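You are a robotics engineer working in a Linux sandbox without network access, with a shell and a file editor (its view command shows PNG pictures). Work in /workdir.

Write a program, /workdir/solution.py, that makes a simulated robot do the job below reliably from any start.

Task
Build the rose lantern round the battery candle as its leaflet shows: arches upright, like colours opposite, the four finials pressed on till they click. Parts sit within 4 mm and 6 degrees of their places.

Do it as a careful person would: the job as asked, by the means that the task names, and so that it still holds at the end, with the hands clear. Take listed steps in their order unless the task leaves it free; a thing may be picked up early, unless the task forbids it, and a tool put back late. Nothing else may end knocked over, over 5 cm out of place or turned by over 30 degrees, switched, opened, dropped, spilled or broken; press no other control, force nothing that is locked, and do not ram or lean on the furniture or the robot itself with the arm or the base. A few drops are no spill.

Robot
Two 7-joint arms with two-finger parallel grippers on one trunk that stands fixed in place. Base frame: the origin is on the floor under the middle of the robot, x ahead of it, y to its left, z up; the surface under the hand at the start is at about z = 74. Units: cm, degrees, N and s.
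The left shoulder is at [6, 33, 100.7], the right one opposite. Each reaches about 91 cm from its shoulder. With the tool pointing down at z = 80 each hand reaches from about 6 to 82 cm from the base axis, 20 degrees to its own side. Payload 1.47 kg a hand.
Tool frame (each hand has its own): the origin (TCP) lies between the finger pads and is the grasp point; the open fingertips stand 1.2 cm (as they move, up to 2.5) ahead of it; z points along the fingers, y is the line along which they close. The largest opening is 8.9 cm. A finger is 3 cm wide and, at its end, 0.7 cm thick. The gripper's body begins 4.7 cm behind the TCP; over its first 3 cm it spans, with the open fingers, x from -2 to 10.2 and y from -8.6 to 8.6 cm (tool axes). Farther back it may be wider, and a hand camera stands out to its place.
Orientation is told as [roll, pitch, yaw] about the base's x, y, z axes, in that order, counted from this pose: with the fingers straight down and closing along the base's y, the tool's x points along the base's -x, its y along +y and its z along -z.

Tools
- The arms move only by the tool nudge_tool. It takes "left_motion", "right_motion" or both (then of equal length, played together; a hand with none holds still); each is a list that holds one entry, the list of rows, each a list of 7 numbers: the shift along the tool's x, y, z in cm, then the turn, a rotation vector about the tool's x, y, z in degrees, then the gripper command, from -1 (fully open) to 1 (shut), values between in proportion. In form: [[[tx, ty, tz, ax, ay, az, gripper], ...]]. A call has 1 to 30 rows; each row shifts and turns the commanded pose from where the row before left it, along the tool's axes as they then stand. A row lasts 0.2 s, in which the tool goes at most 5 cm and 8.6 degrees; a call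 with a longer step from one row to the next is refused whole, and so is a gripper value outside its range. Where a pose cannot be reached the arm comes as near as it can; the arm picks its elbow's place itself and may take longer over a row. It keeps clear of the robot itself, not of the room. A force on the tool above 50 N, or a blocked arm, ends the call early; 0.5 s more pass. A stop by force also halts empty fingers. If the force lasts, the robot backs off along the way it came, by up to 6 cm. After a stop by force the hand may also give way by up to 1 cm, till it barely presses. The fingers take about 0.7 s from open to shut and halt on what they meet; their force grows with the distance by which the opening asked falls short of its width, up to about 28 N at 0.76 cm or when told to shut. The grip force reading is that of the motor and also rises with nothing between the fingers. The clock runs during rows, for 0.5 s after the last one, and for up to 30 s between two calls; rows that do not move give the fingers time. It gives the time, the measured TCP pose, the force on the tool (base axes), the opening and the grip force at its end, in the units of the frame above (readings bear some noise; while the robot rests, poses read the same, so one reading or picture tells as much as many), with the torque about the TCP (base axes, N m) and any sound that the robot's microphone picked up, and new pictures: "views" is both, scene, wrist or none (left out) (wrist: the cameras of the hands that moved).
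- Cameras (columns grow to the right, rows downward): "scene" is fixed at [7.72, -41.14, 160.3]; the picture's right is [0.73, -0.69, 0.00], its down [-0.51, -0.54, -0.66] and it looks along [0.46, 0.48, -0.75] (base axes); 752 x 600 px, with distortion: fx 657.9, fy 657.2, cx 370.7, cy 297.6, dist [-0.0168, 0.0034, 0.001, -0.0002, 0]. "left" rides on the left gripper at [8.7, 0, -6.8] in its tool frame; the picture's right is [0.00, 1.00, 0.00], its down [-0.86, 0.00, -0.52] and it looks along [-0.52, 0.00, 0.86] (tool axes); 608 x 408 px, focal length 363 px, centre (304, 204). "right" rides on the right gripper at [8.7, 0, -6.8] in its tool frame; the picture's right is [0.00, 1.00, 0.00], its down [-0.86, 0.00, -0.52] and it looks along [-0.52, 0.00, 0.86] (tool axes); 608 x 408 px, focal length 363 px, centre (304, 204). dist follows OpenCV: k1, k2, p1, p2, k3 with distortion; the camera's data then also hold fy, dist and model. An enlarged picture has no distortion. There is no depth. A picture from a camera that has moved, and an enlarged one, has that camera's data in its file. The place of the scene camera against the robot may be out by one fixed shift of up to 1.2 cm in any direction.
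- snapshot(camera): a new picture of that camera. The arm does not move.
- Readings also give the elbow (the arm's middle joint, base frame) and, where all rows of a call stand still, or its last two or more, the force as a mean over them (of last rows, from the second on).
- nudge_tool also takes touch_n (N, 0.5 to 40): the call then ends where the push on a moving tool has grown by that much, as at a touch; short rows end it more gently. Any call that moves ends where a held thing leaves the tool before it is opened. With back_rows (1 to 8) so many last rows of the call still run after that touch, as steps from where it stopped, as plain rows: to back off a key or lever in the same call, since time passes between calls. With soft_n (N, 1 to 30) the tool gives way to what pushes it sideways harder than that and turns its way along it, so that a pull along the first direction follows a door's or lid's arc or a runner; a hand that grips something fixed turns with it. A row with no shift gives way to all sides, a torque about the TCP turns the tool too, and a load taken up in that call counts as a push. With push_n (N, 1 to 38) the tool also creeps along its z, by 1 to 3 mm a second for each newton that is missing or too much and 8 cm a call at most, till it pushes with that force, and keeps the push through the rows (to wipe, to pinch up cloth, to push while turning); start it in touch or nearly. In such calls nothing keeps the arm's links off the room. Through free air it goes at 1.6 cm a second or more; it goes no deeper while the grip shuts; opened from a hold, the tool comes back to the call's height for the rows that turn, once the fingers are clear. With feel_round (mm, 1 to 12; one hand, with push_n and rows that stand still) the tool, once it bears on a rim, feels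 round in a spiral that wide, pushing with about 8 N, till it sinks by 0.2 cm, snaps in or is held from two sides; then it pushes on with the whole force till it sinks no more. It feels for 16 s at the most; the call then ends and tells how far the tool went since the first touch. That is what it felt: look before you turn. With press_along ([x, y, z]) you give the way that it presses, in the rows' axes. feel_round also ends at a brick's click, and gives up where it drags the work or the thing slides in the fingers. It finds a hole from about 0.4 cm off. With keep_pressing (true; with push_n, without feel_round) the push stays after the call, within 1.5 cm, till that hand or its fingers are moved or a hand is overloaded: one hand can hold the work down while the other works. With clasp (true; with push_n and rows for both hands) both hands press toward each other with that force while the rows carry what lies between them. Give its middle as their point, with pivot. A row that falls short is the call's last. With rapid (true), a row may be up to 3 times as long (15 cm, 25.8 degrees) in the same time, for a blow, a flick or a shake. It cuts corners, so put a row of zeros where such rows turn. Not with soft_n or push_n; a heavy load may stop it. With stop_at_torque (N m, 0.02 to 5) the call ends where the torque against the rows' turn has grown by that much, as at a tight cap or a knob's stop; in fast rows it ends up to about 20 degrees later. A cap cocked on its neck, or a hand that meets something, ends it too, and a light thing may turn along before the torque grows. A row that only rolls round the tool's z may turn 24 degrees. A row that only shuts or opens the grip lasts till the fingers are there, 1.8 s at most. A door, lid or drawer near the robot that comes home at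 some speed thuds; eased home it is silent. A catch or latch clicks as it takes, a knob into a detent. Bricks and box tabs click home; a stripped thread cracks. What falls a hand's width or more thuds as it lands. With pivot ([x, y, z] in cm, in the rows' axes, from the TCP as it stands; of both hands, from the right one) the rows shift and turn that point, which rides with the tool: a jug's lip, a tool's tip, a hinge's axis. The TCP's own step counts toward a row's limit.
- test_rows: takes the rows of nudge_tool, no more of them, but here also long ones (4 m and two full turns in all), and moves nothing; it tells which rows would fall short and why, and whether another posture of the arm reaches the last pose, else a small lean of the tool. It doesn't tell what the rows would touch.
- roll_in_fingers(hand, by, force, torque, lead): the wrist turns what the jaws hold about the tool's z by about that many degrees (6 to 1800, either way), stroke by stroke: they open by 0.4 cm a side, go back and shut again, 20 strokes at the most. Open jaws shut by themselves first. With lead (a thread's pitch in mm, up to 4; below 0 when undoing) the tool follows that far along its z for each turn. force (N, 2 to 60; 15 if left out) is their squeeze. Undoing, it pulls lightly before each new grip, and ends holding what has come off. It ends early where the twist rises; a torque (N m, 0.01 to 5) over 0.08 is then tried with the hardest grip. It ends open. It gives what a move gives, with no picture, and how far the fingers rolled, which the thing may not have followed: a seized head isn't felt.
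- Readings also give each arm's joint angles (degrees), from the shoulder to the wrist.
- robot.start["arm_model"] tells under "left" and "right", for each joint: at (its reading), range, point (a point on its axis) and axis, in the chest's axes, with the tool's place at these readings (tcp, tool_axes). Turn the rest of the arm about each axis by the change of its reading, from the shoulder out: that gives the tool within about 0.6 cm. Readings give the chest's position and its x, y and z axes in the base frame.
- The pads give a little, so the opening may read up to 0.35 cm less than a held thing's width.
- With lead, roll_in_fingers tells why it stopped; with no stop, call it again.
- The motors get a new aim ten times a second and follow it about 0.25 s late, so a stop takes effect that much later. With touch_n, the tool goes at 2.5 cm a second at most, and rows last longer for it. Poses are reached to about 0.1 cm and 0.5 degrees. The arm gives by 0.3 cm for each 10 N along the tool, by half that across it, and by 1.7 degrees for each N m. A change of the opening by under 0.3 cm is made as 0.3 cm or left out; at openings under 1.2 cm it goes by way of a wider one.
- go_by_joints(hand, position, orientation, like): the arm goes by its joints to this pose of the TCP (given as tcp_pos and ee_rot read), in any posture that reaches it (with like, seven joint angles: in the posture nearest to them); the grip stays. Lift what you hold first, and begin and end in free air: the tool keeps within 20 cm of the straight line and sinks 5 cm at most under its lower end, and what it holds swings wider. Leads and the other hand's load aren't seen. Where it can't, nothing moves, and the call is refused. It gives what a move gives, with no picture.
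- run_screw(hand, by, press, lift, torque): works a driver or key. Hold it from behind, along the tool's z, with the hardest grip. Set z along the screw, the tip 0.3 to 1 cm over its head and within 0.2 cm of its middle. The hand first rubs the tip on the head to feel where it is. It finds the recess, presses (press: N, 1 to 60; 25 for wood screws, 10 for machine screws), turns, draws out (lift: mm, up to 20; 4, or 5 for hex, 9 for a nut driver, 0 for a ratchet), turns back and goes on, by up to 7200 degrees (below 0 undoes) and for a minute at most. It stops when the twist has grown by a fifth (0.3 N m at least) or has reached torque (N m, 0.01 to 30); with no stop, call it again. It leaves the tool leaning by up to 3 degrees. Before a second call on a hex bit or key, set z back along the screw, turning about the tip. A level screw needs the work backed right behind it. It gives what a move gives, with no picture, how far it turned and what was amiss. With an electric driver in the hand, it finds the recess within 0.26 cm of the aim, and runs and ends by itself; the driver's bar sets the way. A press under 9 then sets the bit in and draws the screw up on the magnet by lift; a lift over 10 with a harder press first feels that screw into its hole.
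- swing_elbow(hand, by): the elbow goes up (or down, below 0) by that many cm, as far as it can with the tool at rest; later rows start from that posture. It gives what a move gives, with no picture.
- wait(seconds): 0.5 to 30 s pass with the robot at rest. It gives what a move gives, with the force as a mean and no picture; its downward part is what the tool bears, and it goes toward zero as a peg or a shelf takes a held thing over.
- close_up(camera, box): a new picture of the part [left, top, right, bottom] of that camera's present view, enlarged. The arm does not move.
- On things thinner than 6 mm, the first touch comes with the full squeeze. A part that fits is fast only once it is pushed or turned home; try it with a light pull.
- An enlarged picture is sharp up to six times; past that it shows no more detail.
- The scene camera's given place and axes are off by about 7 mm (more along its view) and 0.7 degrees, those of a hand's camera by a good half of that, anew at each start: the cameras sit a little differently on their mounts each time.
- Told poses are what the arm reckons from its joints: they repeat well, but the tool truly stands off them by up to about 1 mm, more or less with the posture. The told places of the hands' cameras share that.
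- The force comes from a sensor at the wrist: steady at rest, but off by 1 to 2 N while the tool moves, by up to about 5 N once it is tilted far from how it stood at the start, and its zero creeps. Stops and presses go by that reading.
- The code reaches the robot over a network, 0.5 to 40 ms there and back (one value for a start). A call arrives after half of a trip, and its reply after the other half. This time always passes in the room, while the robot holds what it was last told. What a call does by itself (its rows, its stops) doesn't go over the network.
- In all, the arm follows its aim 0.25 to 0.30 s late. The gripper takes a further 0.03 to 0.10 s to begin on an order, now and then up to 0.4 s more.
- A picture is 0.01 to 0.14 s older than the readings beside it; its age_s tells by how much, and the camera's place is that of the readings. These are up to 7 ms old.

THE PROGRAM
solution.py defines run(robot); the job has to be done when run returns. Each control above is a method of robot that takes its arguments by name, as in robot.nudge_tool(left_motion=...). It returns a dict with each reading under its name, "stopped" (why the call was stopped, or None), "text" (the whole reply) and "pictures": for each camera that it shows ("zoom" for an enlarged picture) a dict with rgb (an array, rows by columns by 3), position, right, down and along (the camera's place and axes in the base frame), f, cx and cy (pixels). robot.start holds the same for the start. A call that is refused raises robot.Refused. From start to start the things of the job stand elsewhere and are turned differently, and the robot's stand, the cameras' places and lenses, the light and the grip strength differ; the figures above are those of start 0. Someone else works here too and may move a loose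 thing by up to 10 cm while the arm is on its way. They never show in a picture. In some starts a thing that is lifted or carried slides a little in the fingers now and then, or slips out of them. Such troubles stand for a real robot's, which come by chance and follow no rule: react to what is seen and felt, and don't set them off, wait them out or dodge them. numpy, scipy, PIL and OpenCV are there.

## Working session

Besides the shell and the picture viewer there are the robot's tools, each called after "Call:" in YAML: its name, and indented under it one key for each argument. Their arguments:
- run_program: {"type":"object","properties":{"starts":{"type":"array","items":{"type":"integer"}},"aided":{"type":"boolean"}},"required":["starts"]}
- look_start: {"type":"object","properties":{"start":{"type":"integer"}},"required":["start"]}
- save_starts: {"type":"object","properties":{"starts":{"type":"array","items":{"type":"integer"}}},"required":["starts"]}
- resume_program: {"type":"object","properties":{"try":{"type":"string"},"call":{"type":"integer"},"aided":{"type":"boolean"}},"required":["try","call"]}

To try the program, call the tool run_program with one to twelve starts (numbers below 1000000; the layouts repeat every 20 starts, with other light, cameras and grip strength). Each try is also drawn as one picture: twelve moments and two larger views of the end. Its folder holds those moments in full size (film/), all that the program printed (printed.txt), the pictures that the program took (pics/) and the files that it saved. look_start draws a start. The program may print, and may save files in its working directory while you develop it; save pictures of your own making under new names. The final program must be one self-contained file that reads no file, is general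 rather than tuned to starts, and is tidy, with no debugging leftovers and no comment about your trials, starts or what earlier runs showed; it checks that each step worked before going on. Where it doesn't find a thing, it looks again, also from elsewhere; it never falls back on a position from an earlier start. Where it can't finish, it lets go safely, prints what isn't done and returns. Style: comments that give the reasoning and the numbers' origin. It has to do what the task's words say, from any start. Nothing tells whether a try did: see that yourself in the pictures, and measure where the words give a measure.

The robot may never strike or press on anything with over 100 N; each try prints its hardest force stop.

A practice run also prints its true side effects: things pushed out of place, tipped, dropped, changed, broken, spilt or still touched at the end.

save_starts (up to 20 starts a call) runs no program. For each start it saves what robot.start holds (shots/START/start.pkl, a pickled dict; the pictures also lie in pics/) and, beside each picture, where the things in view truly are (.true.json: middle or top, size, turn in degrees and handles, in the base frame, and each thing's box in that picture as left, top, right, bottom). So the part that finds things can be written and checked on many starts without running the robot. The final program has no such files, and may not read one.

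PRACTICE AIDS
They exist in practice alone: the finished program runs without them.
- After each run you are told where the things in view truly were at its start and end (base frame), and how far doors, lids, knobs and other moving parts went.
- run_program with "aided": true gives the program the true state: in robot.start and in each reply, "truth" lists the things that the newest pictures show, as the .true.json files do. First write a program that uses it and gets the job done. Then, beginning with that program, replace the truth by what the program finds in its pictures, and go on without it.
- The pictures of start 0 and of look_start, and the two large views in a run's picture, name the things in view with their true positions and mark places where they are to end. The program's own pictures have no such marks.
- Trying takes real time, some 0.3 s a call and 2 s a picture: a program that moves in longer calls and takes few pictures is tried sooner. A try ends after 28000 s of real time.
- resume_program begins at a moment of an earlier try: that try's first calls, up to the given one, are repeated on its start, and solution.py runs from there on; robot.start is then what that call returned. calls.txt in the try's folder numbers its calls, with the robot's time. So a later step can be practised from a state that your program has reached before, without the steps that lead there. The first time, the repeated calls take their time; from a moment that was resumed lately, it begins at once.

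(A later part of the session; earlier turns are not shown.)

```bash
cd /workdir && cat src/g_job.py
```

```text
# ---------------------------------------------------------------- handling

PIN = POST_LONG - POST_SHOULDER
# How far over its seat a part meets the opening that it has to find, and from how high it is lined up.
MOUTH = {CANDLE: RECESS_DEEP, POST: SOCKET_DEEP, RED: SHOULDER, GREEN: SHOULDER, CROWN: PIN, FINIAL: PIN - CROWN_THICK}
HOVER = {shape: mouth + (PIN + 0.4 if shape in PANELS else 0.9) for shape, mouth in MOUTH.items()}


class Handler(Cell):
    """The single moves: looking closely, taking, setting in, setting down, pressing and dragging."""

    def send(self, tools, cost_for, opening):
        """Sends the hand that has it easier to the best of these poses; gives the hand and that pose's index."""
        costs = {hand: cost_for(hand) for hand in self.hands}
        hand = min(costs, key=lambda hand: costs[hand].min())
        hand.other.rest()
        hand.grip(opening)
        return hand, hand.travel_to_best(tools, costs[hand])

    def close_views(self, part):
        """Close pictures of a part and 2 cm round it, each from another side."""
        spot, boxes = part.middle, [box for other in self.parts(part) for box in other.boxes()]
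        points = np.vstack([part.corners() + by for by in circle(2, 90)])
        away = 4 + np.linalg.norm(points - spot, axis=1).max()
        turns = list(itertools.product(range(0, 360, 30), (0, 15, 30, 45), (0, 7)))
        tools = [Pose(spot - (away + more) * R[:, 2] - 1.5 * R[:, 0], R)
                 for yaw, tilt, more in turns for R in [tool_axes(yaw, tilt)]]
        eyes = np.array([tool.at(CAMERA_AT) for tool in tools])
        wish = np.array([abs(tilt - 20) / 30 + more / 5 + 5 * hidden(eye, part.corners(), boxes).mean()
                         for (_, tilt, more), eye in zip(turns, eyes)])
        efforts = {hand: effort(hand, tools, hand_balls(FULL_OPEN) + [0, 0, 0, 1.5], 0, self.obstacles())
                   for hand in self.hands}
        for _ in range(3):
            hand, best = self.send(tools, lambda hand: efforts[hand] + wish, FULL_OPEN)
            yield hand.look(points)
            efforts[hand.other] += 2
            wish += 0.2 * np.maximum(40 - np.degrees(np.arccos(np.clip(unit(eyes - spot) @ unit(eyes[best] - spot), -1, 1))), 0)

    def examine(self, part):
        """Finds out just how a part lies. For a finial on a level floor one picture is enough."""
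        rough, spot, views = part.pose, part.middle, []
        for view in self.close_views(part):
            views.append(view)
            if part.shape is FINIAL and len(views) == 1:
                part.pose = finial_pose(view, spot, self.floor_at(spot, spot[2] - 1)) or rough
                if part.pose is not rough and fit(views, [self.resting(part)], self.parts(), reach=0.3)[part] > 0.68:
                    part.sure = True
                    return
        self.loose.remove(part)
        if flat_distance(spot, self.plinth.pose.p) < 9:
            self.verified(views, self.lantern_freedom(), 0.8)
        found = self.find_stray(views, part.shape, spot, [rough, part.pose])
        if not found:
            raise Trouble(f"the {part.name} isn't where it was seen")
        part.pose, part.sure = found.pose, True
        self.loose.append(part)

    @staticmethod
    def way_back(part, grip):
        """How far the hand has to back off for its fingertips to clear the part."""
        return max(finger_tip(grip.opening) - grip.pose.inverse().at(part.shape.corners())[:, 2].min() + 1.3, 4)

    def pick(self, hand, part, pose, grip):
        """Looks once more from just short of the part, takes it and lifts it clear (of the rack's 1.4 cm slots, too)."""
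        part.pose, back = pose, self.way_back(part, grip)
        hand.other.rest()
        hand.grip(grip.opening)
        for _ in range(3):
            before = tool_for(part.pose, grip)
            hand.travel(backed_off(before, back))
            if fit([hand.look(part.corners())], [self.resting(part)], self.parts())[part] < 0.5:
                part.sure = False
                hand.shunned.append((before, 0.7))    # if it is still there, this view doesn't show it well
                raise Trouble(f"the {part.name} isn't where it was seen")
            tool = tool_for(part.pose, grip)
            if np.linalg.norm(tool.p - before.p) < 0.5 and angle_of(tool.R.T @ before.R) < 6:
                break
        flat = grip.by_edges and bool(self.level_pose(part))
        start, end = backed_off(tool, back - 1), backed_off(tool, 0.8 * flat)
        touched = hand.follow(between(hand.aim, start, 0.4) + between(start, end, 0.4), touch_n=7)
        if touched and np.linalg.norm(hand.pose.p - tool.p) > 0.45:
            hand.go(backed_off(tool, back))
            hand.shunned.append((tool, 0.7))
            raise NoWay(f"the fingers met something on their way to the {part.name}")
        if flat and not touched:    # 2 mm edges are only caught with the fingertips right on the floor
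            hand.go(backed_off(tool, -0.6), 0.06, touch_n=3)
        trace(hand, tool)
        hand.grip(0)
        trace(hand, tool)
        taken = hand.pose
        if max(grip.width - 0.4, 0.08) < hand.opening < grip.width + 0.3:
            self.loose.remove(part)
            hand.load, hand.held = part, grip
            hand.hold = Pose((taken.inverse() @ tool).p * [1, 0, 1]) @ grip.pose.inverse()
            lifted = [tool.moved(up * Z) for up in np.arange(2.6, 14, 0.5)]
            free = clearance(carried(part.shape.balls_at(hand.hold), lifted), self.obstacles()) > 0.8
            if not hand.go(lifted[free.argmax()], 0.5, touch_n=12):
                return
            hand.go(taken, 0.5, touch_n=12)    # it is caught on something
            hand.load = None
            self.loose.append(part)
        part.sure = False
        hand.shunned.append((tool, 0.7))
        hand.grip(grip.opening)
        hand.go(backed_off(tool, back))
        raise Trouble(f"the fingers didn't get the {part.name}")

    def release(self, hand):
        part = hand.load
        part.pose, part.sure, hand.load = hand.pose @ hand.hold, False, None
        self.loose.append(part)
        hand.grip(hand.held.opening)
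        hand.go(backed_off(hand.aim, self.way_back(part, hand.held)), 1.0)

    def set_down(self, hand, targets, extra=0.0):
        """Puts the held part on the easiest of these places."""
        tools = [target @ hand.hold.inverse() for target in targets]
        cost = effort(hand, tools, hand.held.balls, 3, self.obstacles()) + extra
        goal = tools[hand.travel_to_best([tool.moved(3 * Z) for tool in tools], cost)]
        if not hand.go(goal.moved(0.8 * Z), 0.3, touch_n=5):
            hand.go(goal.moved(-0.4 * Z), 0.06, touch_n=3)
        trace(hand, goal)
        self.release(hand)

    @staticmethod
    def in_hand(hand, play, slid):
        """The pads fix a part across them; along them it may have turned, or slid down."""
        across, shape = hand.pose.R[:, 1], hand.load.shape
        hand.load.pose = (hand.pose @ hand.hold).moved(slid * (across[2] * across - Z))
        firm = shape in RACKED and hand.held in STANDING_GRIPS[shape]    # flat faces on the whole pads
        along = 0.3 * play + 0.15 * (shape in PANELS)    # a panel was only seen edge-on before the grip
        return Freedom([hand.load], [along, 0.04, 0.3 * play], [0.3 if firm else 1, 4 * play, 0.4], hand.pose @ Pose(Z))

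    def observe(self, hand, points):
        """Brings the other hand's camera to where it sees the held part from the side."""
        other, across, target = hand.other, hand.pose.R[:, 1], points.mean(0)
        best = 1.0 if hand.load.shape in RACKED else 0.7    # the fingers hide a small part from straight across
        tools, costs = [], []
        for bearing, slope, away in itertools.product(range(0, 360, 15), (38, 50, 60), (25, 32, 40)):
            R = tool_axes(bearing + 180, slope - 69)    # the target shows 10 degrees above the picture's middle
            eye = target + away * turn(Z, bearing) @ turn(Y, -slope) @ X
            facing = abs(turn(Z, bearing)[:, 0] @ across)
            if facing > 0.4:
                tools.append(Pose(eye - R @ CAMERA_AT, R))
                costs.append(4 * abs(best - facing) + slope / 30 + away / 15)
        cost = effort(other, tools, other.balls() + [0, 0, 0, 1.6], 1, self.obstacles()) + costs
        cost[other.gap_to_other(tools, other.arm.solve(tools)[0]) < 6] = np.inf
        with contextlib.suppress(NoWay):
            other.travel_to_best(tools, cost)
            return True
        return False

    def measure(self, hand, views):
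        """Fits the held part and the lantern together; true if the part has slid, which has to fit clearly better."""
        part, start, fits = hand.load, self.plinth.pose, []
        for play, slid in ((0.2, 0), (1, 0), (1, 0.8), (1, 1.6), (1, 2.4)):
            self.plinth.pose = start
            for view in views:
                view.slack[:] = 0
            lantern = self.lantern_freedom()
            shares = fit(views, [lantern, self.in_hand(hand, play, slid)], self.loose, slack=[0.04, 0.15][:len(views)])
            fits.append((shares[part] + shares[lantern] - 0.1 * play - 0.03 * slid, shares[lantern], shares[part],
                         part.pose, self.plinth.pose))
            if shares[part] > 0.85:
                break
        best = max(fits, key=lambda entry: entry[0])
        _, built, held, pose, plinth = best
        self.put_lantern(start)
        if built < 0.45:
            raise Trouble("the lantern isn't where it was seen")
        if held < 0.3:
            raise Trouble(f"the {part.name} can't be made out in the fingers")
        hand.hold, self.plinth.pose = hand.pose.inverse() @ pose, plinth
        return best is not fits[0]

    def line_up(self, hand, seat, watch):
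        """Measures the held part against the lantern in the same pictures and corrects, till they agree.

        From the hand's own camera a slide along the line of sight doesn't show; where that matters, the other one watches.
        """
        part, shape, watched = hand.load, hand.load.shape, None
        mouth = np.vstack([CORNERS * 1.25, CORNERS * 1.25 + PIN * Z]) + (seat.p[2] + MOUTH[shape]) * Z
        for _ in range(5):
            part.pose = hand.pose @ hand.hold
            points = np.vstack([part.corners(), self.plinth.pose.at(mouth)])
            if watch and watched is None:
                watched = self.observe(hand, points)
            watch = self.measure(hand, [h.look(points) for h in (hand, hand.other)[:1 + bool(watched)]])
            if watch and watched is None:
                continue
            goal = self.plinth.pose @ seat @ hand.hold.inverse()
            over = goal.moved(HOVER[shape] * Z)
            if np.linalg.norm(over.p - hand.pose.p) < 0.3 and angle_of(over.R.T @ hand.pose.R) < 1:
                break
            hand.go(over, 0.5, touch_n=8)
        return goal

    @staticmethod
    def lower(hand, goal, mouth):
        """Lowers the part till it touches, slowly where it may; gives its height over the goal."""
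        entry = goal.moved((mouth - 0.5) * Z)
        with contextlib.suppress(NoWay):
            if not hand.go(goal.moved((mouth + 0.5) * Z), 0.3, touch_n=6):
                hand.go(entry, 0.07, touch_n=5)
            # Fits are finer than the arm moves. A part that sits up on a chamfer is led round under 4 N till it slips in.
            for radius in (0.12, 0.2, 0.3):
                if 0.25 < hand.pose.p[2] - entry.p[2] < 0.8:
                    trace(hand, goal)
                    hand.bear([entry, *(entry.moved(by) for by in circle(radius, 30)), entry.moved(radius * X), entry])
            if hand.pose.p[2] < entry.p[2] + 0.25 and (mouth < 2 or not hand.go(goal.moved(0.4 * Z), 0.3, touch_n=7)):
                hand.go(goal.moved(-0.65 * Z), 0.08, touch_n=5)
        trace(hand, goal)
        return hand.pose.p[2] - goal.p[2]

    def mount(self, hand, meant=None):
        """Sets the held part into an open place, into the meant one if it can."""
        part, shape, short, seats = hand.load, hand.load.shape, hand.held.short, self.seats(hand.load)
        tools = [self.plinth.pose @ seat @ hand.hold.inverse() for seat in seats]
        unmeant = [20 * (meant is not None and flat_distance(seat.p, meant.p) > 1) for seat in seats]
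        # The first look is from 2 cm higher if that is in reach: the part may have slid down in the fingers.
        rises = (HOVER[shape] + 2, HOVER[shape])
        cost = np.hstack([effort(hand, [tool.moved(short * Z) for tool in tools], hand.held.balls, rise - short,
                                 self.obstacles()) + unmeant - 2 * rise for rise in rises])
        hand.other.rest()
        seat = seats[hand.travel_to_best([tool.moved(rise * Z) for rise in rises for tool in tools], cost) % len(seats)]
        clicks, awkward = self.clicks, shape in (*PANELS, CROWN) or hand.held not in STANDING_GRIPS[shape]
        for attempt in range(3):
            goal = self.line_up(hand, seat, awkward or attempt > 0)
            if self.lower(hand, goal.moved(short * Z), MOUTH[shape] - short) < (0.7 if shape is FINIAL else 0.3):
                break
            hand.go(goal.moved(HOVER[shape] * Z), 0.5)
        else:
            raise Trouble(f"the {part.name} doesn't go in")
        if shape is FINIAL:
            hand.press()
        self.release(hand)
        # One more picture. If that leaves a doubt, or a finial hasn't clicked, the part gets a close look next.
        part.pose = self.plinth.pose @ seat
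        view = hand.look(np.vstack([self.plinth.corners(), part.corners()]))
        share = fit([view], [self.lantern_freedom(), Freedom([part], [0.1] * 3, [1, 1, 1.5])], self.loose)[part]
        if self.clicks > clicks if shape is FINIAL else share > 0.5 and self.seat_of(part):
            self.count_in(part, seat)

    def count_in(self, part, seat):
        self.loose.remove(part)
        self.mounted[part] = seat

    def poise(self, part, moves):
        """Brings shut fingertips over the handiest of these (spot, way on from there, cost).

        Gives the hand, its pose with the fingertips 0.5 cm over that spot, and that way.
        """
        options = [(Pose(spot + (0.5 + tilt / 40) * Z - finger_tip(0) * R[:, 2], R), way, cost + tilt / 15 + yaw % 90 / 90)
                   for spot, way, cost in moves for tilt in (0, 15, 30) for yaw in range(0, 360, 45)
                   for R in [tool_axes(heading(way) + yaw, tilt)]]
        tools, ways, wish = zip(*options)
        ends = [tool.moved(way) for tool, way in zip(tools, ways)]
        hand, best = self.send([tool.moved(1.5 * Z) for tool in tools], lambda hand: wish
                               + effort(hand, tools, SHUT_HAND, 2, self.obstacles())
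                               + effort(hand, ends, SHUT_HAND, 2, self.obstacles(part)), 0)
        hand.shunned.append((tools[best], 1.5))    # should it fail, another spot or slant may do better
        return hand, tools[best], ways[best]

    def touch_top(self, part, moves):
        hand, tool, way = self.poise(part, moves)
        if not hand.go(tool.moved(-1.9 * Z), 0.08, touch_n=4):
            hand.go(tool.moved(2 * Z))
            raise Trouble(f"the {part.name} isn't where it was seen")
        return hand, way

    def press_top(self, part):
        """Presses on a finial with the fingertips: its sides may be too smooth for the pads to drive it home."""
        hand, _ = self.touch_top(part, [(part.pose.at(FINIAL_LONG * Z), 0 * Z, 0)])
        hand.press()
        hand.shift(3 * Z, 0.5)

    def push(self, part, ways):
        """Pushes a part from behind, 1 cm up: that is over the tray's rim and rails, and puts no weight on the tray."""
        body, (low, *_, top), moves = part.shape.balls_at(part.pose), sorted(part.corners()[:, 2]), []
        if top < low + 1.4:
            raise NoWay(f"the {part.name} is too flat to push")
        for rank, way in enumerate(ways):
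            ahead, aside, _ = ((body[:, :3] - part.middle) @ turn(Z, heading(way))).T
            behind = (body[:, 3] - ahead)[np.abs(aside) < 2].max(initial=0) + 2.2    # a finger is 3.2 cm wide
            moves.append((np.r_[(part.middle - behind * unit(way))[:2], low + 0.5], way + unit(way), rank / 3))
        hand, tool, way = self.poise(part, moves)
        if not hand.go(tool, 0.2, touch_n=4):
            hand.shift(way, 0.2, touch_n=4)
            part.pose = part.pose.moved(way - unit(way))
        hand.go(tool.moved(3 * Z), 0.5)

    def drag(self, part, way):
        """Draws a part along with 5 N on its top."""
        body = part.shape.balls_at(part.pose)
        hand, _ = self.touch_top(part, [(ball[:3] + ball[3] * Z, way, flat_distance(ball[:3], part.middle) / 3)
                                        for ball in body[::len(body) // 10 + 1]])
        start = hand.aim.moved(-0.5 * Z)
        hand.bear(between(hand.aim, start, 0.2) + between(start, start.moved(way), 0.3))
        hand.shift(3 * Z, 0.5)
        part.pose = part.pose.moved(way)

    def shove(self, part):
        """Moves a part that no grip fits 3 cm toward where there is room and reach."""
        body, around = part.shape.balls_at(part.pose), self.obstacles(part)

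        def room(way):
            course = carried(body, [Pose(share * way) for share in (0, 0.25, 0.5, 1)])
            gaps = np.array([clearance(course, [box]) for box in around])
            pushed = np.maximum(np.minimum(gaps[:, :1], 0.5) - gaps, 0)    # nothing else is to be moved along
            return (np.minimum(gaps, 2.5) - 10 * pushed).sum() - 0.15 * flat_distance(part.middle + way, [46, 0, 0])

        ways, part.sure = sorted(circle(3, 15), key=room, reverse=True), False
        try:
            self.push(part, ways[:6])
        except NoWay:
            self.drag(part, ways[0])
            raise Trouble(f"what the {part.name} lay on may have been dragged along") from None


# ---------------------------------------------------------------- the job

PATIENCE = 12    # attempts at one part


class Builder(Handler):
    """Decides what is done next."""
    errand, origin, tries = None, None, 0    # of the part in hand: what is to be done with it, and where it came from
    silent = 0                               # finials that were pressed without a click

    def to_do(self):
        return [shape for shape, count in KIT.items() for _ in range(count - sum(p.shape is shape for p in self.mounted))]

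    def ways(self, part, grips, targets, rise):
        """For each target, the easiest way to bring the part there: its cost, and (hand, part, pose, grip)."""
        poses, boxes, takes = alike(part.shape, part.pose), self.obstacles(part), []
        for hand in self.hands:
            costs = np.array([effort(hand, [tool_for(pose, grip) for pose in poses], grip.balls, 3.5, boxes)
                              + grip.cost for grip in grips])
            takes += [(costs[i].min(), (hand, part, poses[costs[i].argmin()], grips[i]))
                      for i in costs.min(1).argsort()[:8] if np.isfinite(costs[i].min())]
        costs = np.array([np.full(len(targets), np.inf)] + [
            cost + self.effort_at(hand, grip, targets, rise, boxes) for cost, (hand, _, _, grip) in takes])
        return costs.min(0), [takes[i - 1][1] if i else None for i in costs.argmin(0)]

    @staticmethod
    def effort_at(hand, grip, targets, rise, boxes):
        tools = [(target @ grip.pose).moved(grip.short * stands(target) * Z) for target in targets]
        return effort(hand, tools, grip.balls, max(rise - grip.short, 3), boxes)

    def choose(self, shape, parts):
        """Which part goes next, how and where to, so that those after it can reach their places too."""
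        places = self.open_places(shape)
        targets = [self.plinth.pose @ seat for slot in places for seat in alike(shape, slot)]
        table = {}
        for part in parts:
            costs, how = self.ways(part, STANDING_GRIPS[shape], targets, HOVER[shape])
            for slot, seats in zip(places, np.arange(len(targets)).reshape(len(places), -1)):
                best = seats[costs[seats].argmin()]
                table[part, slot] = min(costs[best], 100), how[best]
        plans = [list(zip(parts, order)) for order in itertools.permutations(places, len(parts))]
        plans = [plan for plan in plans if opposite([*plan, *self.mounted.items()])]
        plan = min(plans, key=lambda plan: sum(table[pair][0] for pair in plan))
        part, slot = min((pair for pair in plan if pair[0].shape is shape), key=lambda pair: table[pair][0])
        return table[part, slot][1], slot

    def carry(self, how, errand):
        self.errand, self.origin, self.tries = errand, how[2], 0
        self.pick(*how)
        errand(how[0])

    def free_spots(self, part):
        """Bare places for the part on the table before the robot, the roomiest first, each in twelve turns."""
        size = np.linalg.norm(part.corners() - part.middle, axis=1).max()
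        room = ndimage.distance_transform_edt(self.bare > 0.6) * CELL - size
        near = (np.abs(GROUND[..., 0] - 45) < 11) & (np.abs(GROUND[..., 1]) < 34) & (room > 1)
        spots = GROUND[near][::5] + TABLE * Z
        gap = clearance(np.c_[spots + Z, np.full(len(spots), size)][:, None], self.obstacles(part)[2:])
        room = np.minimum(room[near][::5], gap)
        merit, chosen = np.where(room > 1, np.minimum(room, 7) - flat_distance(spots, [46, 0, 0]) / 15, -np.inf), []
        while len(chosen) < 6 and np.isfinite(merit).any():
            chosen.append(spots[merit.argmax()])
            merit[flat_distance(spots, chosen[-1]) < 7] = -np.inf
        if not chosen:
            raise Trouble("there is no room on the table")
        return [upright(p, yaw) for p in chosen for yaw in range(0, 360, 30)]

    def put_aside(self, hand):
        """Puts the held part back or, failing that, on the table: flat if the grip allows, else just as it hangs."""
        part = hand.load
        part.pose = hand.pose @ hand.hold
        spots, hanging = self.free_spots(part), part.pose.moved(-np.r_[part.middle[:2], part.corners()[:, 2].min()])
        laid = [lying(part.shape, spot) for spot in spots if part.shape is not CROWN]
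        hand.shunned.append((tool_for(self.origin, hand.held), 0.7))
        self.set_down(hand, [self.origin, *laid, *(spot @ hanging for spot in spots)],
                      np.repeat([0, 15, 30], [1, len(laid), len(spots)]))

    def bring_on(self, part):
        """Takes a part that may lie anyhow one move nearer to its place.

        Posts and panels are raised straight into their places, candle and finials first stood on the table. Where
        the hand can't get at a part's top end, it is laid down elsewhere; where no grip fits, it is shoved clear.
        """
        shape, boxes = part.shape, self.obstacles(part)
        if shape in ROUND and not stands(part.pose):
            grips, targets, rise = RAISING_GRIPS[shape], self.free_spots(part), 3
            errand = functools.partial(self.set_down, targets=targets)
        else:
            grips = STANDING_GRIPS[shape] + RAISING_GRIPS[shape] * (shape in RACKED and lean(part.pose) > LEANING)
            targets, rise, errand = [self.plinth.pose @ seat for seat in self.seats(part)], HOVER[shape], self.mount
        costs, how = self.ways(part, grips, targets, rise)
        if costs.min() > 7 and shape is not CROWN and lean(part.pose) > (35 if shape in ROUND else LEANING):
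            laid = [lying(shape, spot) for spot in self.free_spots(part)]
            later = np.min([self.effort_at(hand, grip, laid, 5, boxes) + self.effort_at(hand, grip, targets, rise, boxes).min()
                            + grip.cost for hand in self.hands for grip in RAISING_GRIPS[shape]], 0)
            carrying, carry_how = self.ways(part, CARRYING_GRIPS[shape], laid, 3)
            if (carrying + later).min() + 2 < costs.min():    # worth a second grip
                costs, how, errand = carrying + later, carry_how, functools.partial(self.set_down, targets=laid, extra=later)
        if np.isfinite(costs.min()):
            self.carry(how[costs.argmin()], errand)
        else:
            self.shove(part)

    def fetch(self, part):
        """Brings a finial, or a part that has strayed, into its place; it may also have fallen in by itself."""
        for _ in range(6):
            if not part.sure:
                self.examine(part)
            seat = self.seat_of(part)
            if not seat:
                self.bring_on(part)
            else:
                clicks, part.pose = self.clicks, self.plinth.pose @ seat
                if part.shape is FINIAL:
                    self.press_top(part)
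                    self.silent += self.clicks == clicks
                self.count_in(part, seat)
            if part in self.mounted:
                return
        raise Trouble(f"the {part.name} can't be brought to its place")

    def add(self, shape, attempt):
        for hand in self.hands:
            if hand.load:    # its errand was cut short; if that keeps failing, another grip may do better
                self.tries += 1
                return self.errand(hand) if self.tries < 4 else self.put_aside(hand)
        own = sorted((part for part in self.loose if part.shape is shape), key=lambda part: part.pose.p[0])
        if not own:
            raise Trouble(f"no {NAMES[shape]} is to be seen")
        # Strays go first, while most places are open, and those at the lantern before all. If one can't be got at,
        # the next has its turn: with its neighbours gone there is more room.
        odd = [part for part in own if shape is FINIAL or not part.sure or lean(part.pose) > LEANING]
        odd.sort(key=lambda part: flat_distance(part.middle, self.plinth.pose.p) > 9)
        whose_turn = attempt // 3 % (len(odd) + (len(odd) < len(own)))
        if whose_turn < len(odd):
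            return self.fetch(odd[whose_turn])
        how, slot = self.choose(shape, [part for part in self.loose
                                        if PLACES[part.shape] is PLACES[shape] and part.sure and lean(part.pose) < LEANING])
        if not how:
            raise Trouble(f"no {NAMES[shape]} can be reached")
        return self.carry(how, functools.partial(self.mount, meant=slot))

    def get_clear(self):
        """Things may have moved: a hand that stands among them goes straight up as far as it can, then aside."""
        for hand in sorted(self.hands, key=lambda hand: hand.sign * hand.aim.p[1]):
            poses = between(hand.aim, hand.aim.at_height(max(hand.aim.p[2], 102)), 0.5)
            poses = poses[:np.r_[hand.arm.solve(poses)[1], np.inf].argmax()]
            with contextlib.suppress(NoWay):
                hand.follow(poses if hand.aim.p[2] < 100 else [], touch_n=15)
        for hand in sorted(self.hands, key=lambda hand: -hand.sign * hand.aim.p[1]):
            hand.rest()

    def survey(self, round_):
        """Looks the table over. With a part in hand only the lantern matters, and one camera has to do."""
        if round_:
            self.get_clear()
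        else:
            self.begin()
        views = self.look_round(round_)
        self.find_plinth(views)
        if any(hand.load for hand in self.hands):
            return
        before = self.loose
        doubtful = self.find_loose(views)
        for hand in self.hands:
            if not hand.calibrated:
                self.calibrate(hand)
                doubtful = self.find_loose(views)
        self.bare = level_map(views, "teal", [TABLE])
        for shape in KIT:
            guesses = [part.pose for part in doubtful if part.shape is shape]
            while self.missing(shape) and (part := self.find_stray(views, shape, None, guesses)):
                self.loose.append(part)
        for part in before:    # what isn't seen may be hidden: it counts as there until a close look tells otherwise
            if self.missing(part.shape) and all(flat_distance(part.middle, other.middle) > 1.5
                                                for other in self.parts() if other.shape is part.shape):
                self.loose.append(Part(part.shape, part.pose, False))

    def build(self):
        """Adds part after part. After a setback the table is looked over anew, unless nothing can have moved."""
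        rounds, attempt, stale = itertools.count(), 0, True
        while (left := self.to_do()) and attempt < PATIENCE:
            try:
                if stale:
                    self.survey(next(rounds))
                    stale = False
                self.add(left[0], attempt)
            except Trouble as trouble:
                stale = stale or not isinstance(trouble, NoWay) or attempt % 3 == 2
                print(f"{'Looking again' if stale else 'Trying another way'}: {trouble}.")
            attempt += 1
            if self.to_do() != left:
                attempt = 0
                for hand in self.hands:
                    hand.shunned = []

    def finish(self):
        """Puts back what is still held, takes the hands away and tells how things stand."""
        for hand in self.hands:
            with contextlib.suppress(Trouble):
                if hand.load:
                    self.put_aside(hand)
        with contextlib.suppress(Trouble):
            self.get_clear()
        left = [NAMES[shape] for shape in self.to_do()] + ["a finial's click"] * self.silent
        print("Not done: " + ", ".join(left) + "." if left else "Done: the lantern is built.")


def run(robot):
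    builder = Builder(robot)
    builder.build()
    builder.finish()
```

```bash
cd /workdir && cat src/d_vision.py
```

```text
# ---------------------------------------------------------------- seeing

def first_hit(eye, points, boxes):
    """Where the way from the eye (0) to each point (1) first meets a box. Boxes shrink a hair to show their faces."""
    result = np.full(len(points), np.inf)
    for pose, half in boxes:
        start, way = (eye - pose.p) @ pose.R, (points - eye) @ pose.R + 1e-9
        a, b = (0.02 - half - start) / way, (half - 0.02 - start) / way
        enter, leave = np.minimum(a, b).max(1), np.maximum(a, b).min(1)
        result = np.where((enter < leave) & (leave > 0), np.minimum(result, enter), result)
    return result


def hidden(eye, points, boxes):
    return first_hit(eye, points, boxes) < 1


class View:
    """A picture of a hand's camera."""

    def __init__(self, picture, hand, hands):
        u, _, v = np.linalg.svd(np.stack([picture["right"], picture["down"], picture["along"]], 1))
        self.told, self.hand = Pose(picture["position"], u @ v), hand
        self.f, self.centre = picture["f"], np.array([picture["cx"], picture["cy"]]) - 0.5
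        self.rgb = picture["rgb"].astype(np.float32)
        self.size = np.array(self.rgb.shape[1::-1])
        self.slack = np.zeros(6)    # what the arm stands off its reading in this posture
        self.hands = [(h.pose @ box, half) for h in hands for box, half in hand_boxes(h.opening, h is not hand)]
        self.masks = {}

    @property
    def camera(self):
        off = self.hand.mount + self.slack
        return self.told @ Pose(off[:3], from_rotvec(off[3:]))

    def pixels(self, points):
        seen = self.camera.inverse().at(points)
        return self.centre + self.f * seen[..., :2] / np.maximum(seen[..., 2:], 0.1)

    def on_level(self, pixels, z):
        """Where the rays of these pixels meet that height."""
        camera, flat = self.camera, (np.asarray(pixels) - self.centre) / self.f
        rays = np.concatenate([flat, np.ones_like(flat[..., :1])], -1) @ camera.R.T
        return camera.p + rays * (z - camera.p[2]) / np.minimum(rays[..., 2:], -0.01)

    def shows(self, points, boxes=()):
        uv = self.pixels(points)
        return (uv > 3).all(1) & (uv < self.size - 4).all(1) & ~hidden(self.camera.p, points, [*self.hands, *boxes])

    def mask(self, colour):
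        """1 where the picture has that colour. Bounds lie midway between the kit's measured hues and saturations."""
        if not self.masks:
            balanced = cv2.GaussianBlur(self.rgb, (0, 0), 0.8) * self.hand.balance.astype(np.float32)
            hue, sat, value = cv2.split(cv2.cvtColor(balanced, cv2.COLOR_RGB2HSV))
            r, g, b = cv2.split(balanced / np.maximum(value, 1)[..., None])
            hue = wrap(hue)
            grid = np.stack(np.meshgrid(*(np.arange(2, n, 4) for n in self.size)), -1)
            free = ~hidden(self.camera.p, self.on_level(grid, TABLE).reshape(-1, 3), self.hands)
            free = cv2.erode(free.reshape(grid.shape[:2]).astype(np.uint8), np.ones((3, 3)))
            self.masks = {name: mask.astype(np.float32) for name, mask in dict(
                free=cv2.resize(free, tuple(self.size), interpolation=cv2.INTER_NEAREST),
                teal=(r - b < -0.05) & (g - b > -0.07) & (sat < 0.22) & (value > 85),
                dark=(value < 102) & (sat < 0.25),
                pale=(value > 112) & (sat < 0.24) & (r - b > -0.06) & (np.abs(r - g - 0.027) < 0.083),
                wax=(value > 55) & (sat < 0.26) & (r - b > -0.01) & (r - g < 0.16),    # pale, but also in shade
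                white=(value > 115) & (sat < 0.24) & (r - b > -0.03) & (r - g < 0.11),
                cream=(value > 100) & (sat < 0.26) & (r - b > 0.04) & (r - g < 0.11),
                pink=(np.abs(hue + 12) < 18) & (sat > 0.13) & (sat < 0.42) & (value > 70),
                wood=(np.abs(hue - 35) < 12) & (sat > 0.22) & (sat < 0.62) & (value > 40),
                gold=(np.abs(hue - 43) < 9) & (sat > 0.47) & (value > 45),
                brass=(np.abs(hue - 42) < 16) & (sat > 0.12) & (value > 30),    # gold, but also in glare and shade
                red=(np.abs(hue + 9) < 14) & (sat > 0.45),
                green=(np.abs(hue - 150) < 22) & (sat > 0.27) & (value < 130)).items()}
        return self.masks[colour]


def sample(image, pixels):
    return cv2.remap(image, pixels.astype(np.float32), None, cv2.INTER_LINEAR)


class Freedom:
    """Parts that move as one in a fit, by about so many cm and degrees along and about a frame's axes."""

    def __init__(self, parts, shift, swing, frame=None):
        self.parts, self.frame = parts, frame or parts[0].pose
        self.sigma = np.r_[shift, np.radians(swing)]
        self.moved = np.zeros(6)

    def move(self, by):
        frame = self.frame @ Pose(by[:3], from_rotvec(by[3:]))
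        for part in self.parts:
            part.pose = frame @ self.frame.inverse() @ part.pose
        self.frame, self.moved = frame, self.moved + by


def any_way(part, play):
    """Freedom for all of a part's corners to move by about so many cm."""
    half = np.ptp(part.shape.corners(), axis=0) / 2
    swing = np.degrees(play / np.maximum(np.roll(half, 1), np.roll(half, 2)))
    return Freedom([part], [play] * 3, swing * [1, 1, 0.01 if part.shape in ROUND else 1], Pose(part.middle, part.pose.R))


class Edges:
    """A part's edges in one view: the contrast along short lines across them, and how poses would shift them."""
    STEPS = np.arange(-24, 25)
    SPAN = 18    # steps that make up the reach

    def __init__(self, view, part, freedom, boxes, reach):
        camera, frame = view.camera, freedom.frame
        edges = part.shape.edges(part.pose.inverse().at(camera.p))
        points, ways = part.pose.at(edges[:, :3]), edges[:, 3:] @ part.pose.R.T
        racked = part.shape in RACKED and lean(part.pose) < LEANING    # then its foot may be hidden in a slot
        shown = view.shows(points, boxes) & (points[:, 2] > racked * (TABLE + RACK_TOP)) \
            & (np.abs((unit(points - camera.p) * ways).sum(1)) < 0.99)
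        points, ways, self.part, self.count = points[shown], ways[shown], part, shown.sum()
        if not self.count:
            return
        self.at, seen = view.pixels(points), camera.inverse().at(points)
        along = unit(view.pixels(points + 0.01 * ways) - self.at)
        self.across = along[:, ::-1] * [1, -1]
        self.scale = view.f / np.median(seen[:, 2])    # pixels per cm
        self.step = max(reach * self.scale, 2.2) / self.SPAN
        lines = self.at[:, None] + self.step * self.STEPS[:, None] * self.across[:, None]
        image = cv2.GaussianBlur(view.rgb, (0, 0), max(0.6 * self.step, 0.4))
        profile = np.mean([sample(image, lines + k * max(self.step, 1) * along[:, None]) for k in range(-2, 3)], 0)
        width = max(0.6 / self.step, 1.0)
        slope = ndimage.gaussian_filter1d(profile, width, axis=1, order=1, mode="nearest")
        self.contrast = np.linalg.norm(slope, axis=2) * width * 2.5    # about the height of a sharp step
        # An edge counts only with the part's colour beside it, and a faint one nearly as much as a strong one.
        own = ndimage.maximum_filter1d(sample(view.mask(part.shape.colour), lines + 0), 2 * int(3 * width) + 1)
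        self.merit = (0.25 + 0.75 * own) * self.contrast / (self.contrast + 10)
        self.merit *= ((lines > 1) & (lines < view.size - 2)).all(2)
        pull = np.c_[self.across, -(self.across * seen[:, :2]).sum(1) / seen[:, 2]] * view.f / seen[:, 2:]
        self.by_camera = -np.c_[pull, np.cross(seen, pull)]
        pull = pull @ camera.R.T @ frame.R
        self.by_part = np.c_[pull, np.cross(frame.inverse().at(points), pull)]

    def score(self, moves, of_camera):
        shifts = moves @ (self.by_camera if of_camera else self.by_part).T
        k = np.clip(np.rint(shifts / self.step), self.STEPS[0], self.STEPS[-1]).astype(int)
        return self.merit[np.arange(self.count), k - self.STEPS[0]].sum(1)

    def nearest(self):
        """How many pixels each edge lies off the model, and that edge's merit."""
        c, rows = self.contrast, np.arange(self.count)
        peaks = self.merit[:, 1:-1] * (c[:, 1:-1] >= c[:, :-2]) * (c[:, 1:-1] > c[:, 2:])
        k = (peaks * np.exp(-(self.STEPS[1:-1] / self.SPAN) ** 2)).argmax(1) + 1
        a, b, d = c[rows, k - 1], c[rows, k], c[rows, k + 1]
        fine = np.clip(0.5 * (a - d) / np.minimum(a - 2 * b + d, -1e-6), -1, 1)
        return (self.STEPS[k] + fine) * self.step, peaks[rows, k - 1]


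def search(edges, so_far, sigma, breadth, of_camera=False):
    """The small move that lays the most of these edges on the pictures': random tries, ever closer round the best."""
    chance, best, spread = np.random.default_rng(0), np.zeros(6), sigma * breadth
    for _ in range(5 if edges else 0):
        moves = np.vstack([best, best + spread * chance.standard_normal((700, 6))])
        merit = sum(e.score(moves, of_camera) for e in edges) / sum(e.count for e in edges)
        best = moves[(merit - 0.004 * (((so_far + moves) / sigma) ** 2).sum(1)).argmax()]
        spread = spread * 0.55
    return best


def fit(views, freedoms, others=(), reach=0.8, slack=0.03, calibrate=False):
    """Moves the parts till their edges lie on those in the pictures; gives the share of edges found, by part and freedom.

    A search within the reach (cm) finds the right edges, then robust least squares settles on them.
    slack is how far each camera may stand off its reading; with calibrate its mount is fitted too.
    """
    parts = [part for freedom in freedoms for part in freedom.parts]
    slack = np.outer(np.broadcast_to(slack, len(views)), [1, 1, 1, 1 / 35, 1 / 35, 1 / 35])    # 35 cm: a usual lever

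    def measure(chosen, within, seen=views):
        boxes = [box for part in {*parts, *others} for box in part.boxes(solid=True)]
        found = [(i, j, Edges(view, part, freedom, boxes, within)) for i, view in enumerate(seen)
                 for j, freedom in enumerate(chosen) for part in freedom.parts]
        return [entry for entry in found if entry[2].count]

    # A view with much slack is first laid onto what the others show.
    firm = [view for view, play in zip(views, slack) if play[0] < 0.1]
    for seen, within in [(firm, reach)] * (len(firm) < len(views)) + [(views, reach), (views, reach / 2.5)]:
        for freedom in freedoms:
            edges = [entry[2] for entry in measure([freedom], within, seen)]
            freedom.move(search(edges, freedom.moved, freedom.sigma, within / reach))
        for view, play in zip(views, slack):
            if view not in firm:
                edges = [entry[2] for entry in measure(freedoms, within, [view])]
                view.slack += search(edges, view.slack, play, within / reach, of_camera=True)

    mount = [0.4] * 3 + [0.008] * 3 if calibrate else [1e-6] * 6    # the mount's stated error
    sigma = np.concatenate([*(freedom.sigma for freedom in freedoms), *slack, mount])
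    for within in (0.3, 0.2, 0.12, 0.07) if calibrate else (0.14, 0.08, 0.06):
        entries = measure(freedoms, within)
        if not entries:
            return dict.fromkeys((*parts, *freedoms), 0.0)
        rows = []
        for i, j, e in entries:
            J = np.zeros((e.count, len(sigma) // 6, 6))
            J[:, j], J[:, len(freedoms) + i], J[:, -1] = e.by_part, e.by_camera, e.by_camera
            off, merit = e.nearest()
            merit = merit * min(np.sqrt(40 / e.count), 1)    # the points of one part err together
            rows.append(np.c_[J.reshape(e.count, -1), off, merit, np.full(e.count, e.step * e.SPAN)])
        rows = np.vstack(rows)
        J, (off, merit, span) = rows[:, :-3], rows[:, -3:].T
        so_far = np.concatenate([f.moved for f in freedoms] + [v.slack for v in views] + [views[0].hand.mount * calibrate])
        change = np.zeros(len(sigma))
        for tolerance in (0.8, 0.5, 0.35, 0.25):
            weight = (merit / (0.2 * span) / (1 + ((off - J @ change) / (tolerance * span)) ** 2)) ** 2 / 2
            change = np.linalg.solve(J.T @ (J * weight[:, None]) + np.diag(sigma ** -2.0),
                                     J.T @ (weight * off) - so_far / sigma ** 2)
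        change = change.reshape(-1, 6)
        for freedom, by in zip(freedoms, change):
            freedom.move(by)
        for view, by in zip(views, change[len(freedoms):]):
            view.slack += by
        views[0].hand.mount += change[-1]

    tally = {key: np.array([0.0, 4.0]) for key in (*parts, *freedoms)}    # what hardly shows gets a low share
    for _, j, e in measure(freedoms, 0.1):
        off, merit = e.nearest()
        for key in (e.part, freedoms[j]):
            tally[key] += ((np.abs(off) < 0.6 + 0.035 * e.scale) & (merit > 0.3)).sum(), e.count
    return {key: found / count for key, (found, count) in tally.items()}


# ---------------------------------------------------------------- finding

CELL = 0.25    # the maps' grain
UNSEEN = [(Pose([60, 0, TABLE]), np.array([42, 120, 17.0])),    # what may stand on the table,
          (Pose([95, 0, TABLE]), np.array([15, 120, 28.0]))]    # and along its back
GROUND = np.stack(np.meshgrid(np.arange(20, 96, CELL), np.arange(-62, 52, CELL), [0.0], indexing="ij"), -1)[:, :, 0]


def map_index(points):
    """Column and row in a map."""
    return (points - GROUND[0, 0])[..., 1::-1] / CELL


def level_map(views, colour, heights):
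    """For each spot over the table, the share of the looks at these heights that show the colour."""
    hits, looks = 0, 1e-3
    for view, z in itertools.product(views, heights):
        uv = view.pixels(GROUND + z * Z)
        hits = hits + sample(view.mask(colour) * view.mask("free"), uv)
        looks = looks + sample(view.mask("free"), uv)
    return (hits / looks).astype(np.float32)


def mean_at(level, offsets):
    """The map's mean over these offsets from each spot."""
    k = np.rint(np.asarray(offsets)[:, :2] / CELL).astype(int)
    half = np.abs(k).max()
    kernel = np.zeros((2 * half + 1,) * 2, np.float32)
    np.add.at(kernel, tuple((k + half).T), 1 / len(k))
    return cv2.filter2D(level, -1, kernel, borderType=cv2.BORDER_CONSTANT)


def best_spots(scores, yaws, least, apart, z):
    """Upright poses at the peaks of score maps (one for each yaw), the best first."""
    scores = np.array(scores)
    top, poses = scores.max(0), []
    while top.max() > least and len(poses) < 12:
        # The middle of the peak's plateau.
        i = np.unravel_index(top.argmax(), top.shape)
        p = GROUND[(top > top[i] - 0.03) & (flat_distance(GROUND, GROUND[i]) < 1.2)].mean(0)
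        poses.append(upright(p + z * Z, yaws[scores[:, i[0], i[1]].argmax()]))
        top[flat_distance(GROUND, p) < apart] = 0
    return poses


def find_squares(views, z, half, window):
    """Dark squares whose top is at that height, with a window, without one, or either (None)."""
    dark, yaws = level_map(views, "dark", [z]), np.arange(0, 90, 5)
    side = np.c_[np.ones(9), np.linspace(-1, 1, 9), np.zeros(9)]
    rims = [np.vstack([side @ turn(Z, yaw + a).T for a in (0, 90, 180, 270)]) for yaw in yaws]
    middle = mean_at(dark, circle(2.6))
    odd = 0 if window is None else 0.6 * (middle if window else 1 - middle)
    return best_spots([mean_at(dark, rim * (half - 0.5)) - 0.7 * mean_at(dark, rim * (half + 0.7)) - odd
                       for rim in rims], yaws, 0.35, 9, z)


def find_crowns(views):
    return [pose.moved(-CROWN_THICK * Z) for pose in find_squares(views, TABLE + RAIL_TOP + CROWN_THICK, 6, True)]


def find_candles(views):
    z = TABLE + TRAY_FLOOR
    pale = level_map(views, "pale", [z + CANDLE_BODY - 0.3])
    return best_spots([mean_at(pale, circle(1.4)) - 1.5 * mean_at(pale, circle(2.8))], [0], 0.4, 4, z)


def find_posts(views):
    z = TABLE + RACK_FLOOR
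    wood = level_map(views, "wood", z + np.array([3, 5, 7, 9, 11])) - 0.3 * level_map(views, "wood", [z + 15])
    return best_spots([mean_at(wood, circle(0.4)) - mean_at(wood, circle(2.6))], [0], 0.4, 3.5, z)


def find_panels(views, colour):
    """The plain rim of a panel: its top and, lower down, its two sides."""
    z, yaws = TABLE + RACK_FLOOR, np.arange(0, 180, 4)
    top, sides = level_map(views, colour, [z + PANEL_HIGH - 0.5]), level_map(views, colour, z + np.array([4, 6, 8]))
    top = 0.6 * top - 0.3 * level_map(views, colour, [z + PANEL_HIGH + 2])
    ways = [turn(Z, yaw)[:, 0] for yaw in yaws]
    return best_spots([mean_at(top, np.outer(np.linspace(-3.6, 3.6, 15), way))
                       + 0.4 * mean_at(sides, np.outer([-3.6, 3.6], way)) for way in ways], yaws, 0.33, 6, z)


def find_finials(views):
    """Only their places: which way they point takes a closer look."""
    gold = level_map(views, "gold", [TABLE + 1.1])
    return best_spots([mean_at(gold, circle(0.45)) - 0.8 * mean_at(gold, circle(1.9))], [0], 0.45, 1.6, TABLE)


def find_patches(views, colour, z, but=()):
    """The map's spots [n, 3] of each patch of that colour that is bigger than a hand, outside those boxes."""
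    level = level_map(views, colour, [z]) > 0.3
    for pose, half in but:
        level &= (np.abs(pose.inverse().at(GROUND)) > half)[..., :2].any(-1)
    level = cv2.morphologyEx(level.astype(np.uint8), cv2.MORPH_OPEN, np.ones((3, 3)))
    labels, count = ndimage.label(cv2.morphologyEx(level, cv2.MORPH_CLOSE, np.ones((5, 5))))
    return [spots for spots in (GROUND[labels == i + 1] for i in range(count)) if len(spots) * CELL ** 2 > 45]


def keep_to_table(views):
    """Blanks what lies beyond the table's edges: the floor has the posts' colour."""
    table = np.zeros(GROUND.shape[:2], np.float32)
    spots = np.vstack([GROUND[0, :1], *find_patches(views, "teal", TABLE)])
    cv2.fillConvexPoly(table, cv2.convexHull(map_index(spots[1:] if len(spots) > 1 else spots).astype(np.int32)), 1)
    for view in views:
        pixels = np.stack(np.meshgrid(*map(np.arange, view.size)), -1)
        view.mask("free")[:] *= sample(table, map_index(view.on_level(pixels, TABLE)))


def box_round(spots, high):
    (x, y), size, yaw = cv2.minAreaRect(spots[:, :2].astype(np.float32))
    return upright([x, y, TABLE + high / 2], yaw), np.r_[size, high] / 2


def leaflet_box(spots):
    """The leaflet's board is 42 cm wide and 30 long, and leans back by about 30 degrees from the patch's near side."""
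    hull = cv2.convexHull(spots[:, :2].astype(np.float32), clockwise=False)[:, 0]
    hull = cv2.approxPolyDP(hull[:, None], 0.8, True)[:, 0]
    a, b = max(zip(hull, np.roll(hull, -1, 0)), key=lambda side: side[0][1] - side[1][1] - side[0][0])
    foot, half = upright(np.r_[a, TABLE], heading(a - b) - 90), np.array([3, 22, 16])
    along = foot.inverse().at(spots)
    along = along[along[:, 0] < 6, 1]
    return foot @ Pose(0 * Z, turn(Y, 26)) @ Pose([half[0], (along.min() + along.max()) / 2, half[2]]), half


def find_scenery(views, rack_at):
    """Boxes for what stands about (leaflet, rack, shirts, the tray's rim), and for the rack's and tray's floors."""
    boxes, floors = [], []
    for spots in find_patches(views, "pink", TABLE + RAIL_TOP):
        pose, half = box_round(spots, RAIL_TOP)
        if np.abs(half[:2] - 12).max() < 2.5:    # the tray is 25 by 23 cm, its rim 0.4 thick
            floors.append(box_round(spots, TRAY_FLOOR))
            for axis, s in itertools.product((X, Y), (-1, 1)):
                boxes.append((pose @ Pose(s * axis * (half - 0.1)), half * (1 - axis) + 0.25 * axis))
    shirts = [box_round(spots, 6.5) for spots in find_patches(views, "cream", TABLE + 0.5, floors)
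              if flat_distance(spots.mean(0), rack_at) > 20 and spots[:, 0].min() < 66]
    white = find_patches(views, "white", TABLE + 0.5, floors + shirts)
    boards = [leaflet_box(spots) for spots in white if spots[:, 0].min() > 60 and np.ptp(spots[:, 1]) > 28]
    rack = [spots for spots in white if flat_distance(spots.mean(0), rack_at) < 15]    # the panels' shade may split it
    if rack:
        boxes.append(box_round(np.vstack(rack), RACK_TOP - TOUCHABLE))
        floors += [box_round(np.vstack(rack), high) for high in (RACK_FLOOR, RACK_TOP)]
    return boxes + shirts + (boards or UNSEEN[1:]), floors


def finial_pose(view, near, floor):
    """The finial nearest to that spot, standing or lying, whichever outline covers its gold best; or None."""
    scale = view.f / np.linalg.norm(near - view.camera.p)
    grain = min(16 / scale, 1)    # 16 px a cm are enough here
    gold = cv2.resize(view.mask("gold") * view.mask("free"), None, fx=grain, fy=grain, interpolation=cv2.INTER_AREA)
    gold = ndimage.binary_fill_holes(cv2.morphologyEx(gold, cv2.MORPH_CLOSE, np.ones((5, 5))) > 0.5)
    labels, count = ndimage.label(gold)
    blobs = [(np.argwhere(labels == i + 1)[:, ::-1].mean(0), labels == i + 1) for i in range(count)]
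    blobs = [(view.on_level((at + 0.5) / grain - 0.5, floor + 0.9), at, blob) for at, blob in blobs
             if blob.sum() > 1.2 * (scale * grain) ** 2]
    if not blobs:
        return None
    spot, at, blob = min(blobs, key=lambda entry: flat_distance(entry[0], near))
    rings = np.array([circle(r) + z * Z for r, z in FINIAL.lathes[0]])
    best = (0.7, None)
    for pose in [upright(spot - 0.9 * Z)] + [lying(FINIAL, upright(spot - 0.9 * Z, yaw)) for yaw in range(0, 360, 10)]:
        for _ in range(2):    # the second time with the outline's middle on the blob's
            outline, uv = np.zeros(blob.shape, np.uint8), (view.pixels(pose.at(rings)) + 0.5) * grain - 0.5
            for pair in np.concatenate([uv[:-1], uv[1:]], 1):
                cv2.fillConvexPoly(outline, cv2.convexHull(np.rint(16 * pair).astype(np.int32)), 1, cv2.LINE_8, 4)
            middle = np.argwhere(outline)[:, ::-1].mean(0) if outline.any() else at
            pose = pose.moved(spot - view.on_level((middle + 0.5) / grain - 0.5, spot[2]))
        overlap = (blob & (outline > 0)).sum() / (blob | (outline > 0)).sum()
        best = max(best, (overlap, pose), key=lambda entry: entry[0])
    return best[1]


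class Evidence:
    """What the pictures say about a stray part's pose: colour that no known thing accounts for speaks for it."""
    GRAIN = 2    # pixels

    def __init__(self, views, shape, known, scenery):
        self.shape, self.views, self.maps = shape, views, []
        solids = [box for part in known for box in part.boxes(solid=True)] + scenery
        self.support = np.full(GROUND.shape[:2], TABLE, np.float32)    # how high the things reach that it could rest on
        for pose, half in sorted(solids, key=lambda box: box[0].p[2] + box[1][2]):
            outline = cv2.convexHull(map_index(pose.at(SIGNS * (half + 1))).astype(np.int32))
            cv2.fillConvexPoly(self.support, outline, pose.p[2] + half[2])
        for view in views:
            size = tuple(view.size // self.GRAIN)
            flat = (self.GRAIN * np.stack(np.meshgrid(*map(np.arange, size)), -1) + 0.5 - view.centre) / view.f
            rays = view.camera.at(np.c_[flat.reshape(-1, 2), np.ones(np.prod(size))])

            def depth(boxes):
                return np.minimum(first_hit(view.camera.p, rays, boxes), 99).reshape(size[::-1]).astype(np.float32)

            maps = {"depth": depth(solids + view.hands)}
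            for colour, _, _ in shape.spots:
                # Known parts of that colour, printed things and the robot may show it too.
                alike_ = [box for part in known for box in part.boxes() if colour in LOOKS[part.shape]]
                alike_ += [box for box in scenery if box[1][2] > 3 or colour == "pale"] + view.hands
                known_ = depth([(pose, half + 0.2) for pose, half in alike_]) < 99
                mask, free = (cv2.resize(view.mask(c), size, interpolation=cv2.INTER_AREA) for c in (colour, "free"))
                maps[colour] = ((2 * mask - 1 - mask * known_) * free).astype(np.float32)
            self.maps.append(maps)

    def at(self, points, colour, blur):
        """From -1 (not that colour) to 1, over all views; hidden points count as 0. blur is in cm."""
        total, seen = 0, 0.7
        for view, maps in zip(self.views, self.maps):
            local = view.camera.inverse().at(points).astype(np.float32)
            uv = (view.centre - 0.5 + view.f * local[..., :2] / np.maximum(local[..., 2:], 0.1)) / self.GRAIN
            image = cv2.GaussianBlur(maps[colour], (0, 0), blur * view.f / self.GRAIN / (view.camera.p[2] - TABLE))
            shown = sample(maps["depth"], uv) > local[..., 2] - 0.5
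            total, seen = total + shown * sample(image, uv), seen + shown
        return total / seen

    def score(self, p, R, blur):
        """How well each pose's colours agree, less what it sinks into the table or floats in the air."""
        total, weights, air = 0, 0, np.inf
        for colour, weight, spots in self.shape.spots:
            points = spots @ R.transpose(0, 2, 1) + p[:, None]
            total = total + (weight * self.at(points, colour, blur) - 3 * np.maximum(TABLE - points[..., 2], 0)).sum(1)
            weights += abs(weight) * len(spots)
            air = np.minimum(air, (points[..., 2] - sample(self.support, map_index(points))).min(1))
        return total / weights - 0.15 * np.clip(air - 0.8, 0, 10)

    def poses(self, near=None, reach=9):
        """Likely poses: many random ones through spots of its colour, each climbing on its own while the worst drop out."""
        chance, (colour, _, spots) = np.random.default_rng(0), self.shape.spots[0]
        space = GROUND[::2, ::2].reshape(-1, 3) + (TABLE + np.r_[0.3:4:0.7, 4.5:16:1.2])[:, None, None] * Z
        space = space[:, slice(None) if near is None else flat_distance(space[0], near) < reach]
        hull = np.hstack([self.at(layer, colour, 0.15) for layer in np.array_split(space, 4, axis=1)])
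        seeds = space[hull > max(0.6 * hull.max(), 0.2)]
        if not len(seeds):
            return []
        n, middle = 6000, spots.mean(0)
        # Mostly it rests on one of its faces.
        R = Rotation.from_euler("zyz", chance.integers(0, 4, (n, 3)) * 90 + chance.uniform(0, 90, (n, 3)) * [0, 0, 1],
                                degrees=True).as_matrix()
        R = from_rotvec(chance.normal(0, 1, (n, 3)) * chance.choice([0, 0.15, 0.6], (n, 1))) @ R
        p = chance.choice(seeds, n) - (R @ chance.choice(spots, n)[..., None])[..., 0]
        best = np.argsort(-self.score(p, R, 0.4))[:90]
        p, R, size = p[best], R[best], np.linalg.norm(spots - middle, axis=1).max()
        for step in np.geomspace(0.9, 0.07, 22):
            moves = chance.normal(0, step, (len(p), 30, 6))
            moves[:, 0] = 0
            turned = from_rotvec(moves[..., 3:].reshape(-1, 3) / size).reshape(len(p), -1, 3, 3) @ R[:, None]
            if 0.15 < step < 0.4:    # end for end, since the ends differ but little
                turned[:, 1:3] = R[:, None] @ [turn(X, 180), turn(Y, 180)]
                moves[:, 1:3] = 0
            moved = (p + R @ middle)[:, None] + moves[..., :3] - turned @ middle
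            score = self.score(moved.reshape(-1, 3), turned.reshape(-1, 3, 3), max(step / 2, 0.1)).reshape(len(p), -1)
            kept = np.argsort(-score.max(1))[:max(int(0.9 * len(p)), 12)]
            p, R = moved[kept, score.argmax(1)[kept]], turned[kept, score.argmax(1)[kept]]
        return [Pose(*pose) for pose in zip(p, R)]

    def merit(self, pose):
        return self.score(pose.p[None], pose.R[None], 0.1)[0]

    def likeliest(self, poses):
        """The best three that differ, and the best one turned in ways that colour hardly tells apart."""
        kept, middle = [], self.shape.middle
        for pose in sorted(poses, key=lambda pose: -self.merit(pose)):
            ends = pose.at([0 * Z, 2 * middle])
            if all(np.linalg.norm(ends - other.at([0 * Z, 2 * middle]), axis=1).max() > 0.6 for other in kept):
                kept.append(pose)
        if not kept or self.shape is CROWN or self.merit(kept[0]) < 0:
            return kept[:3]
        turns = [kept[0].R @ turn(X, 180)] if self.shape is not FINIAL else \
            [turn(Z, yaw) @ turn(Y, tip) for tip, step in ((0, 360), (45, 60), (90, 36), (135, 60), (180, 360))
             for yaw in range(0, 360, step)]
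        return kept[:3] + [Pose(kept[0].at(middle) - R @ middle, R) for R in turns]
```

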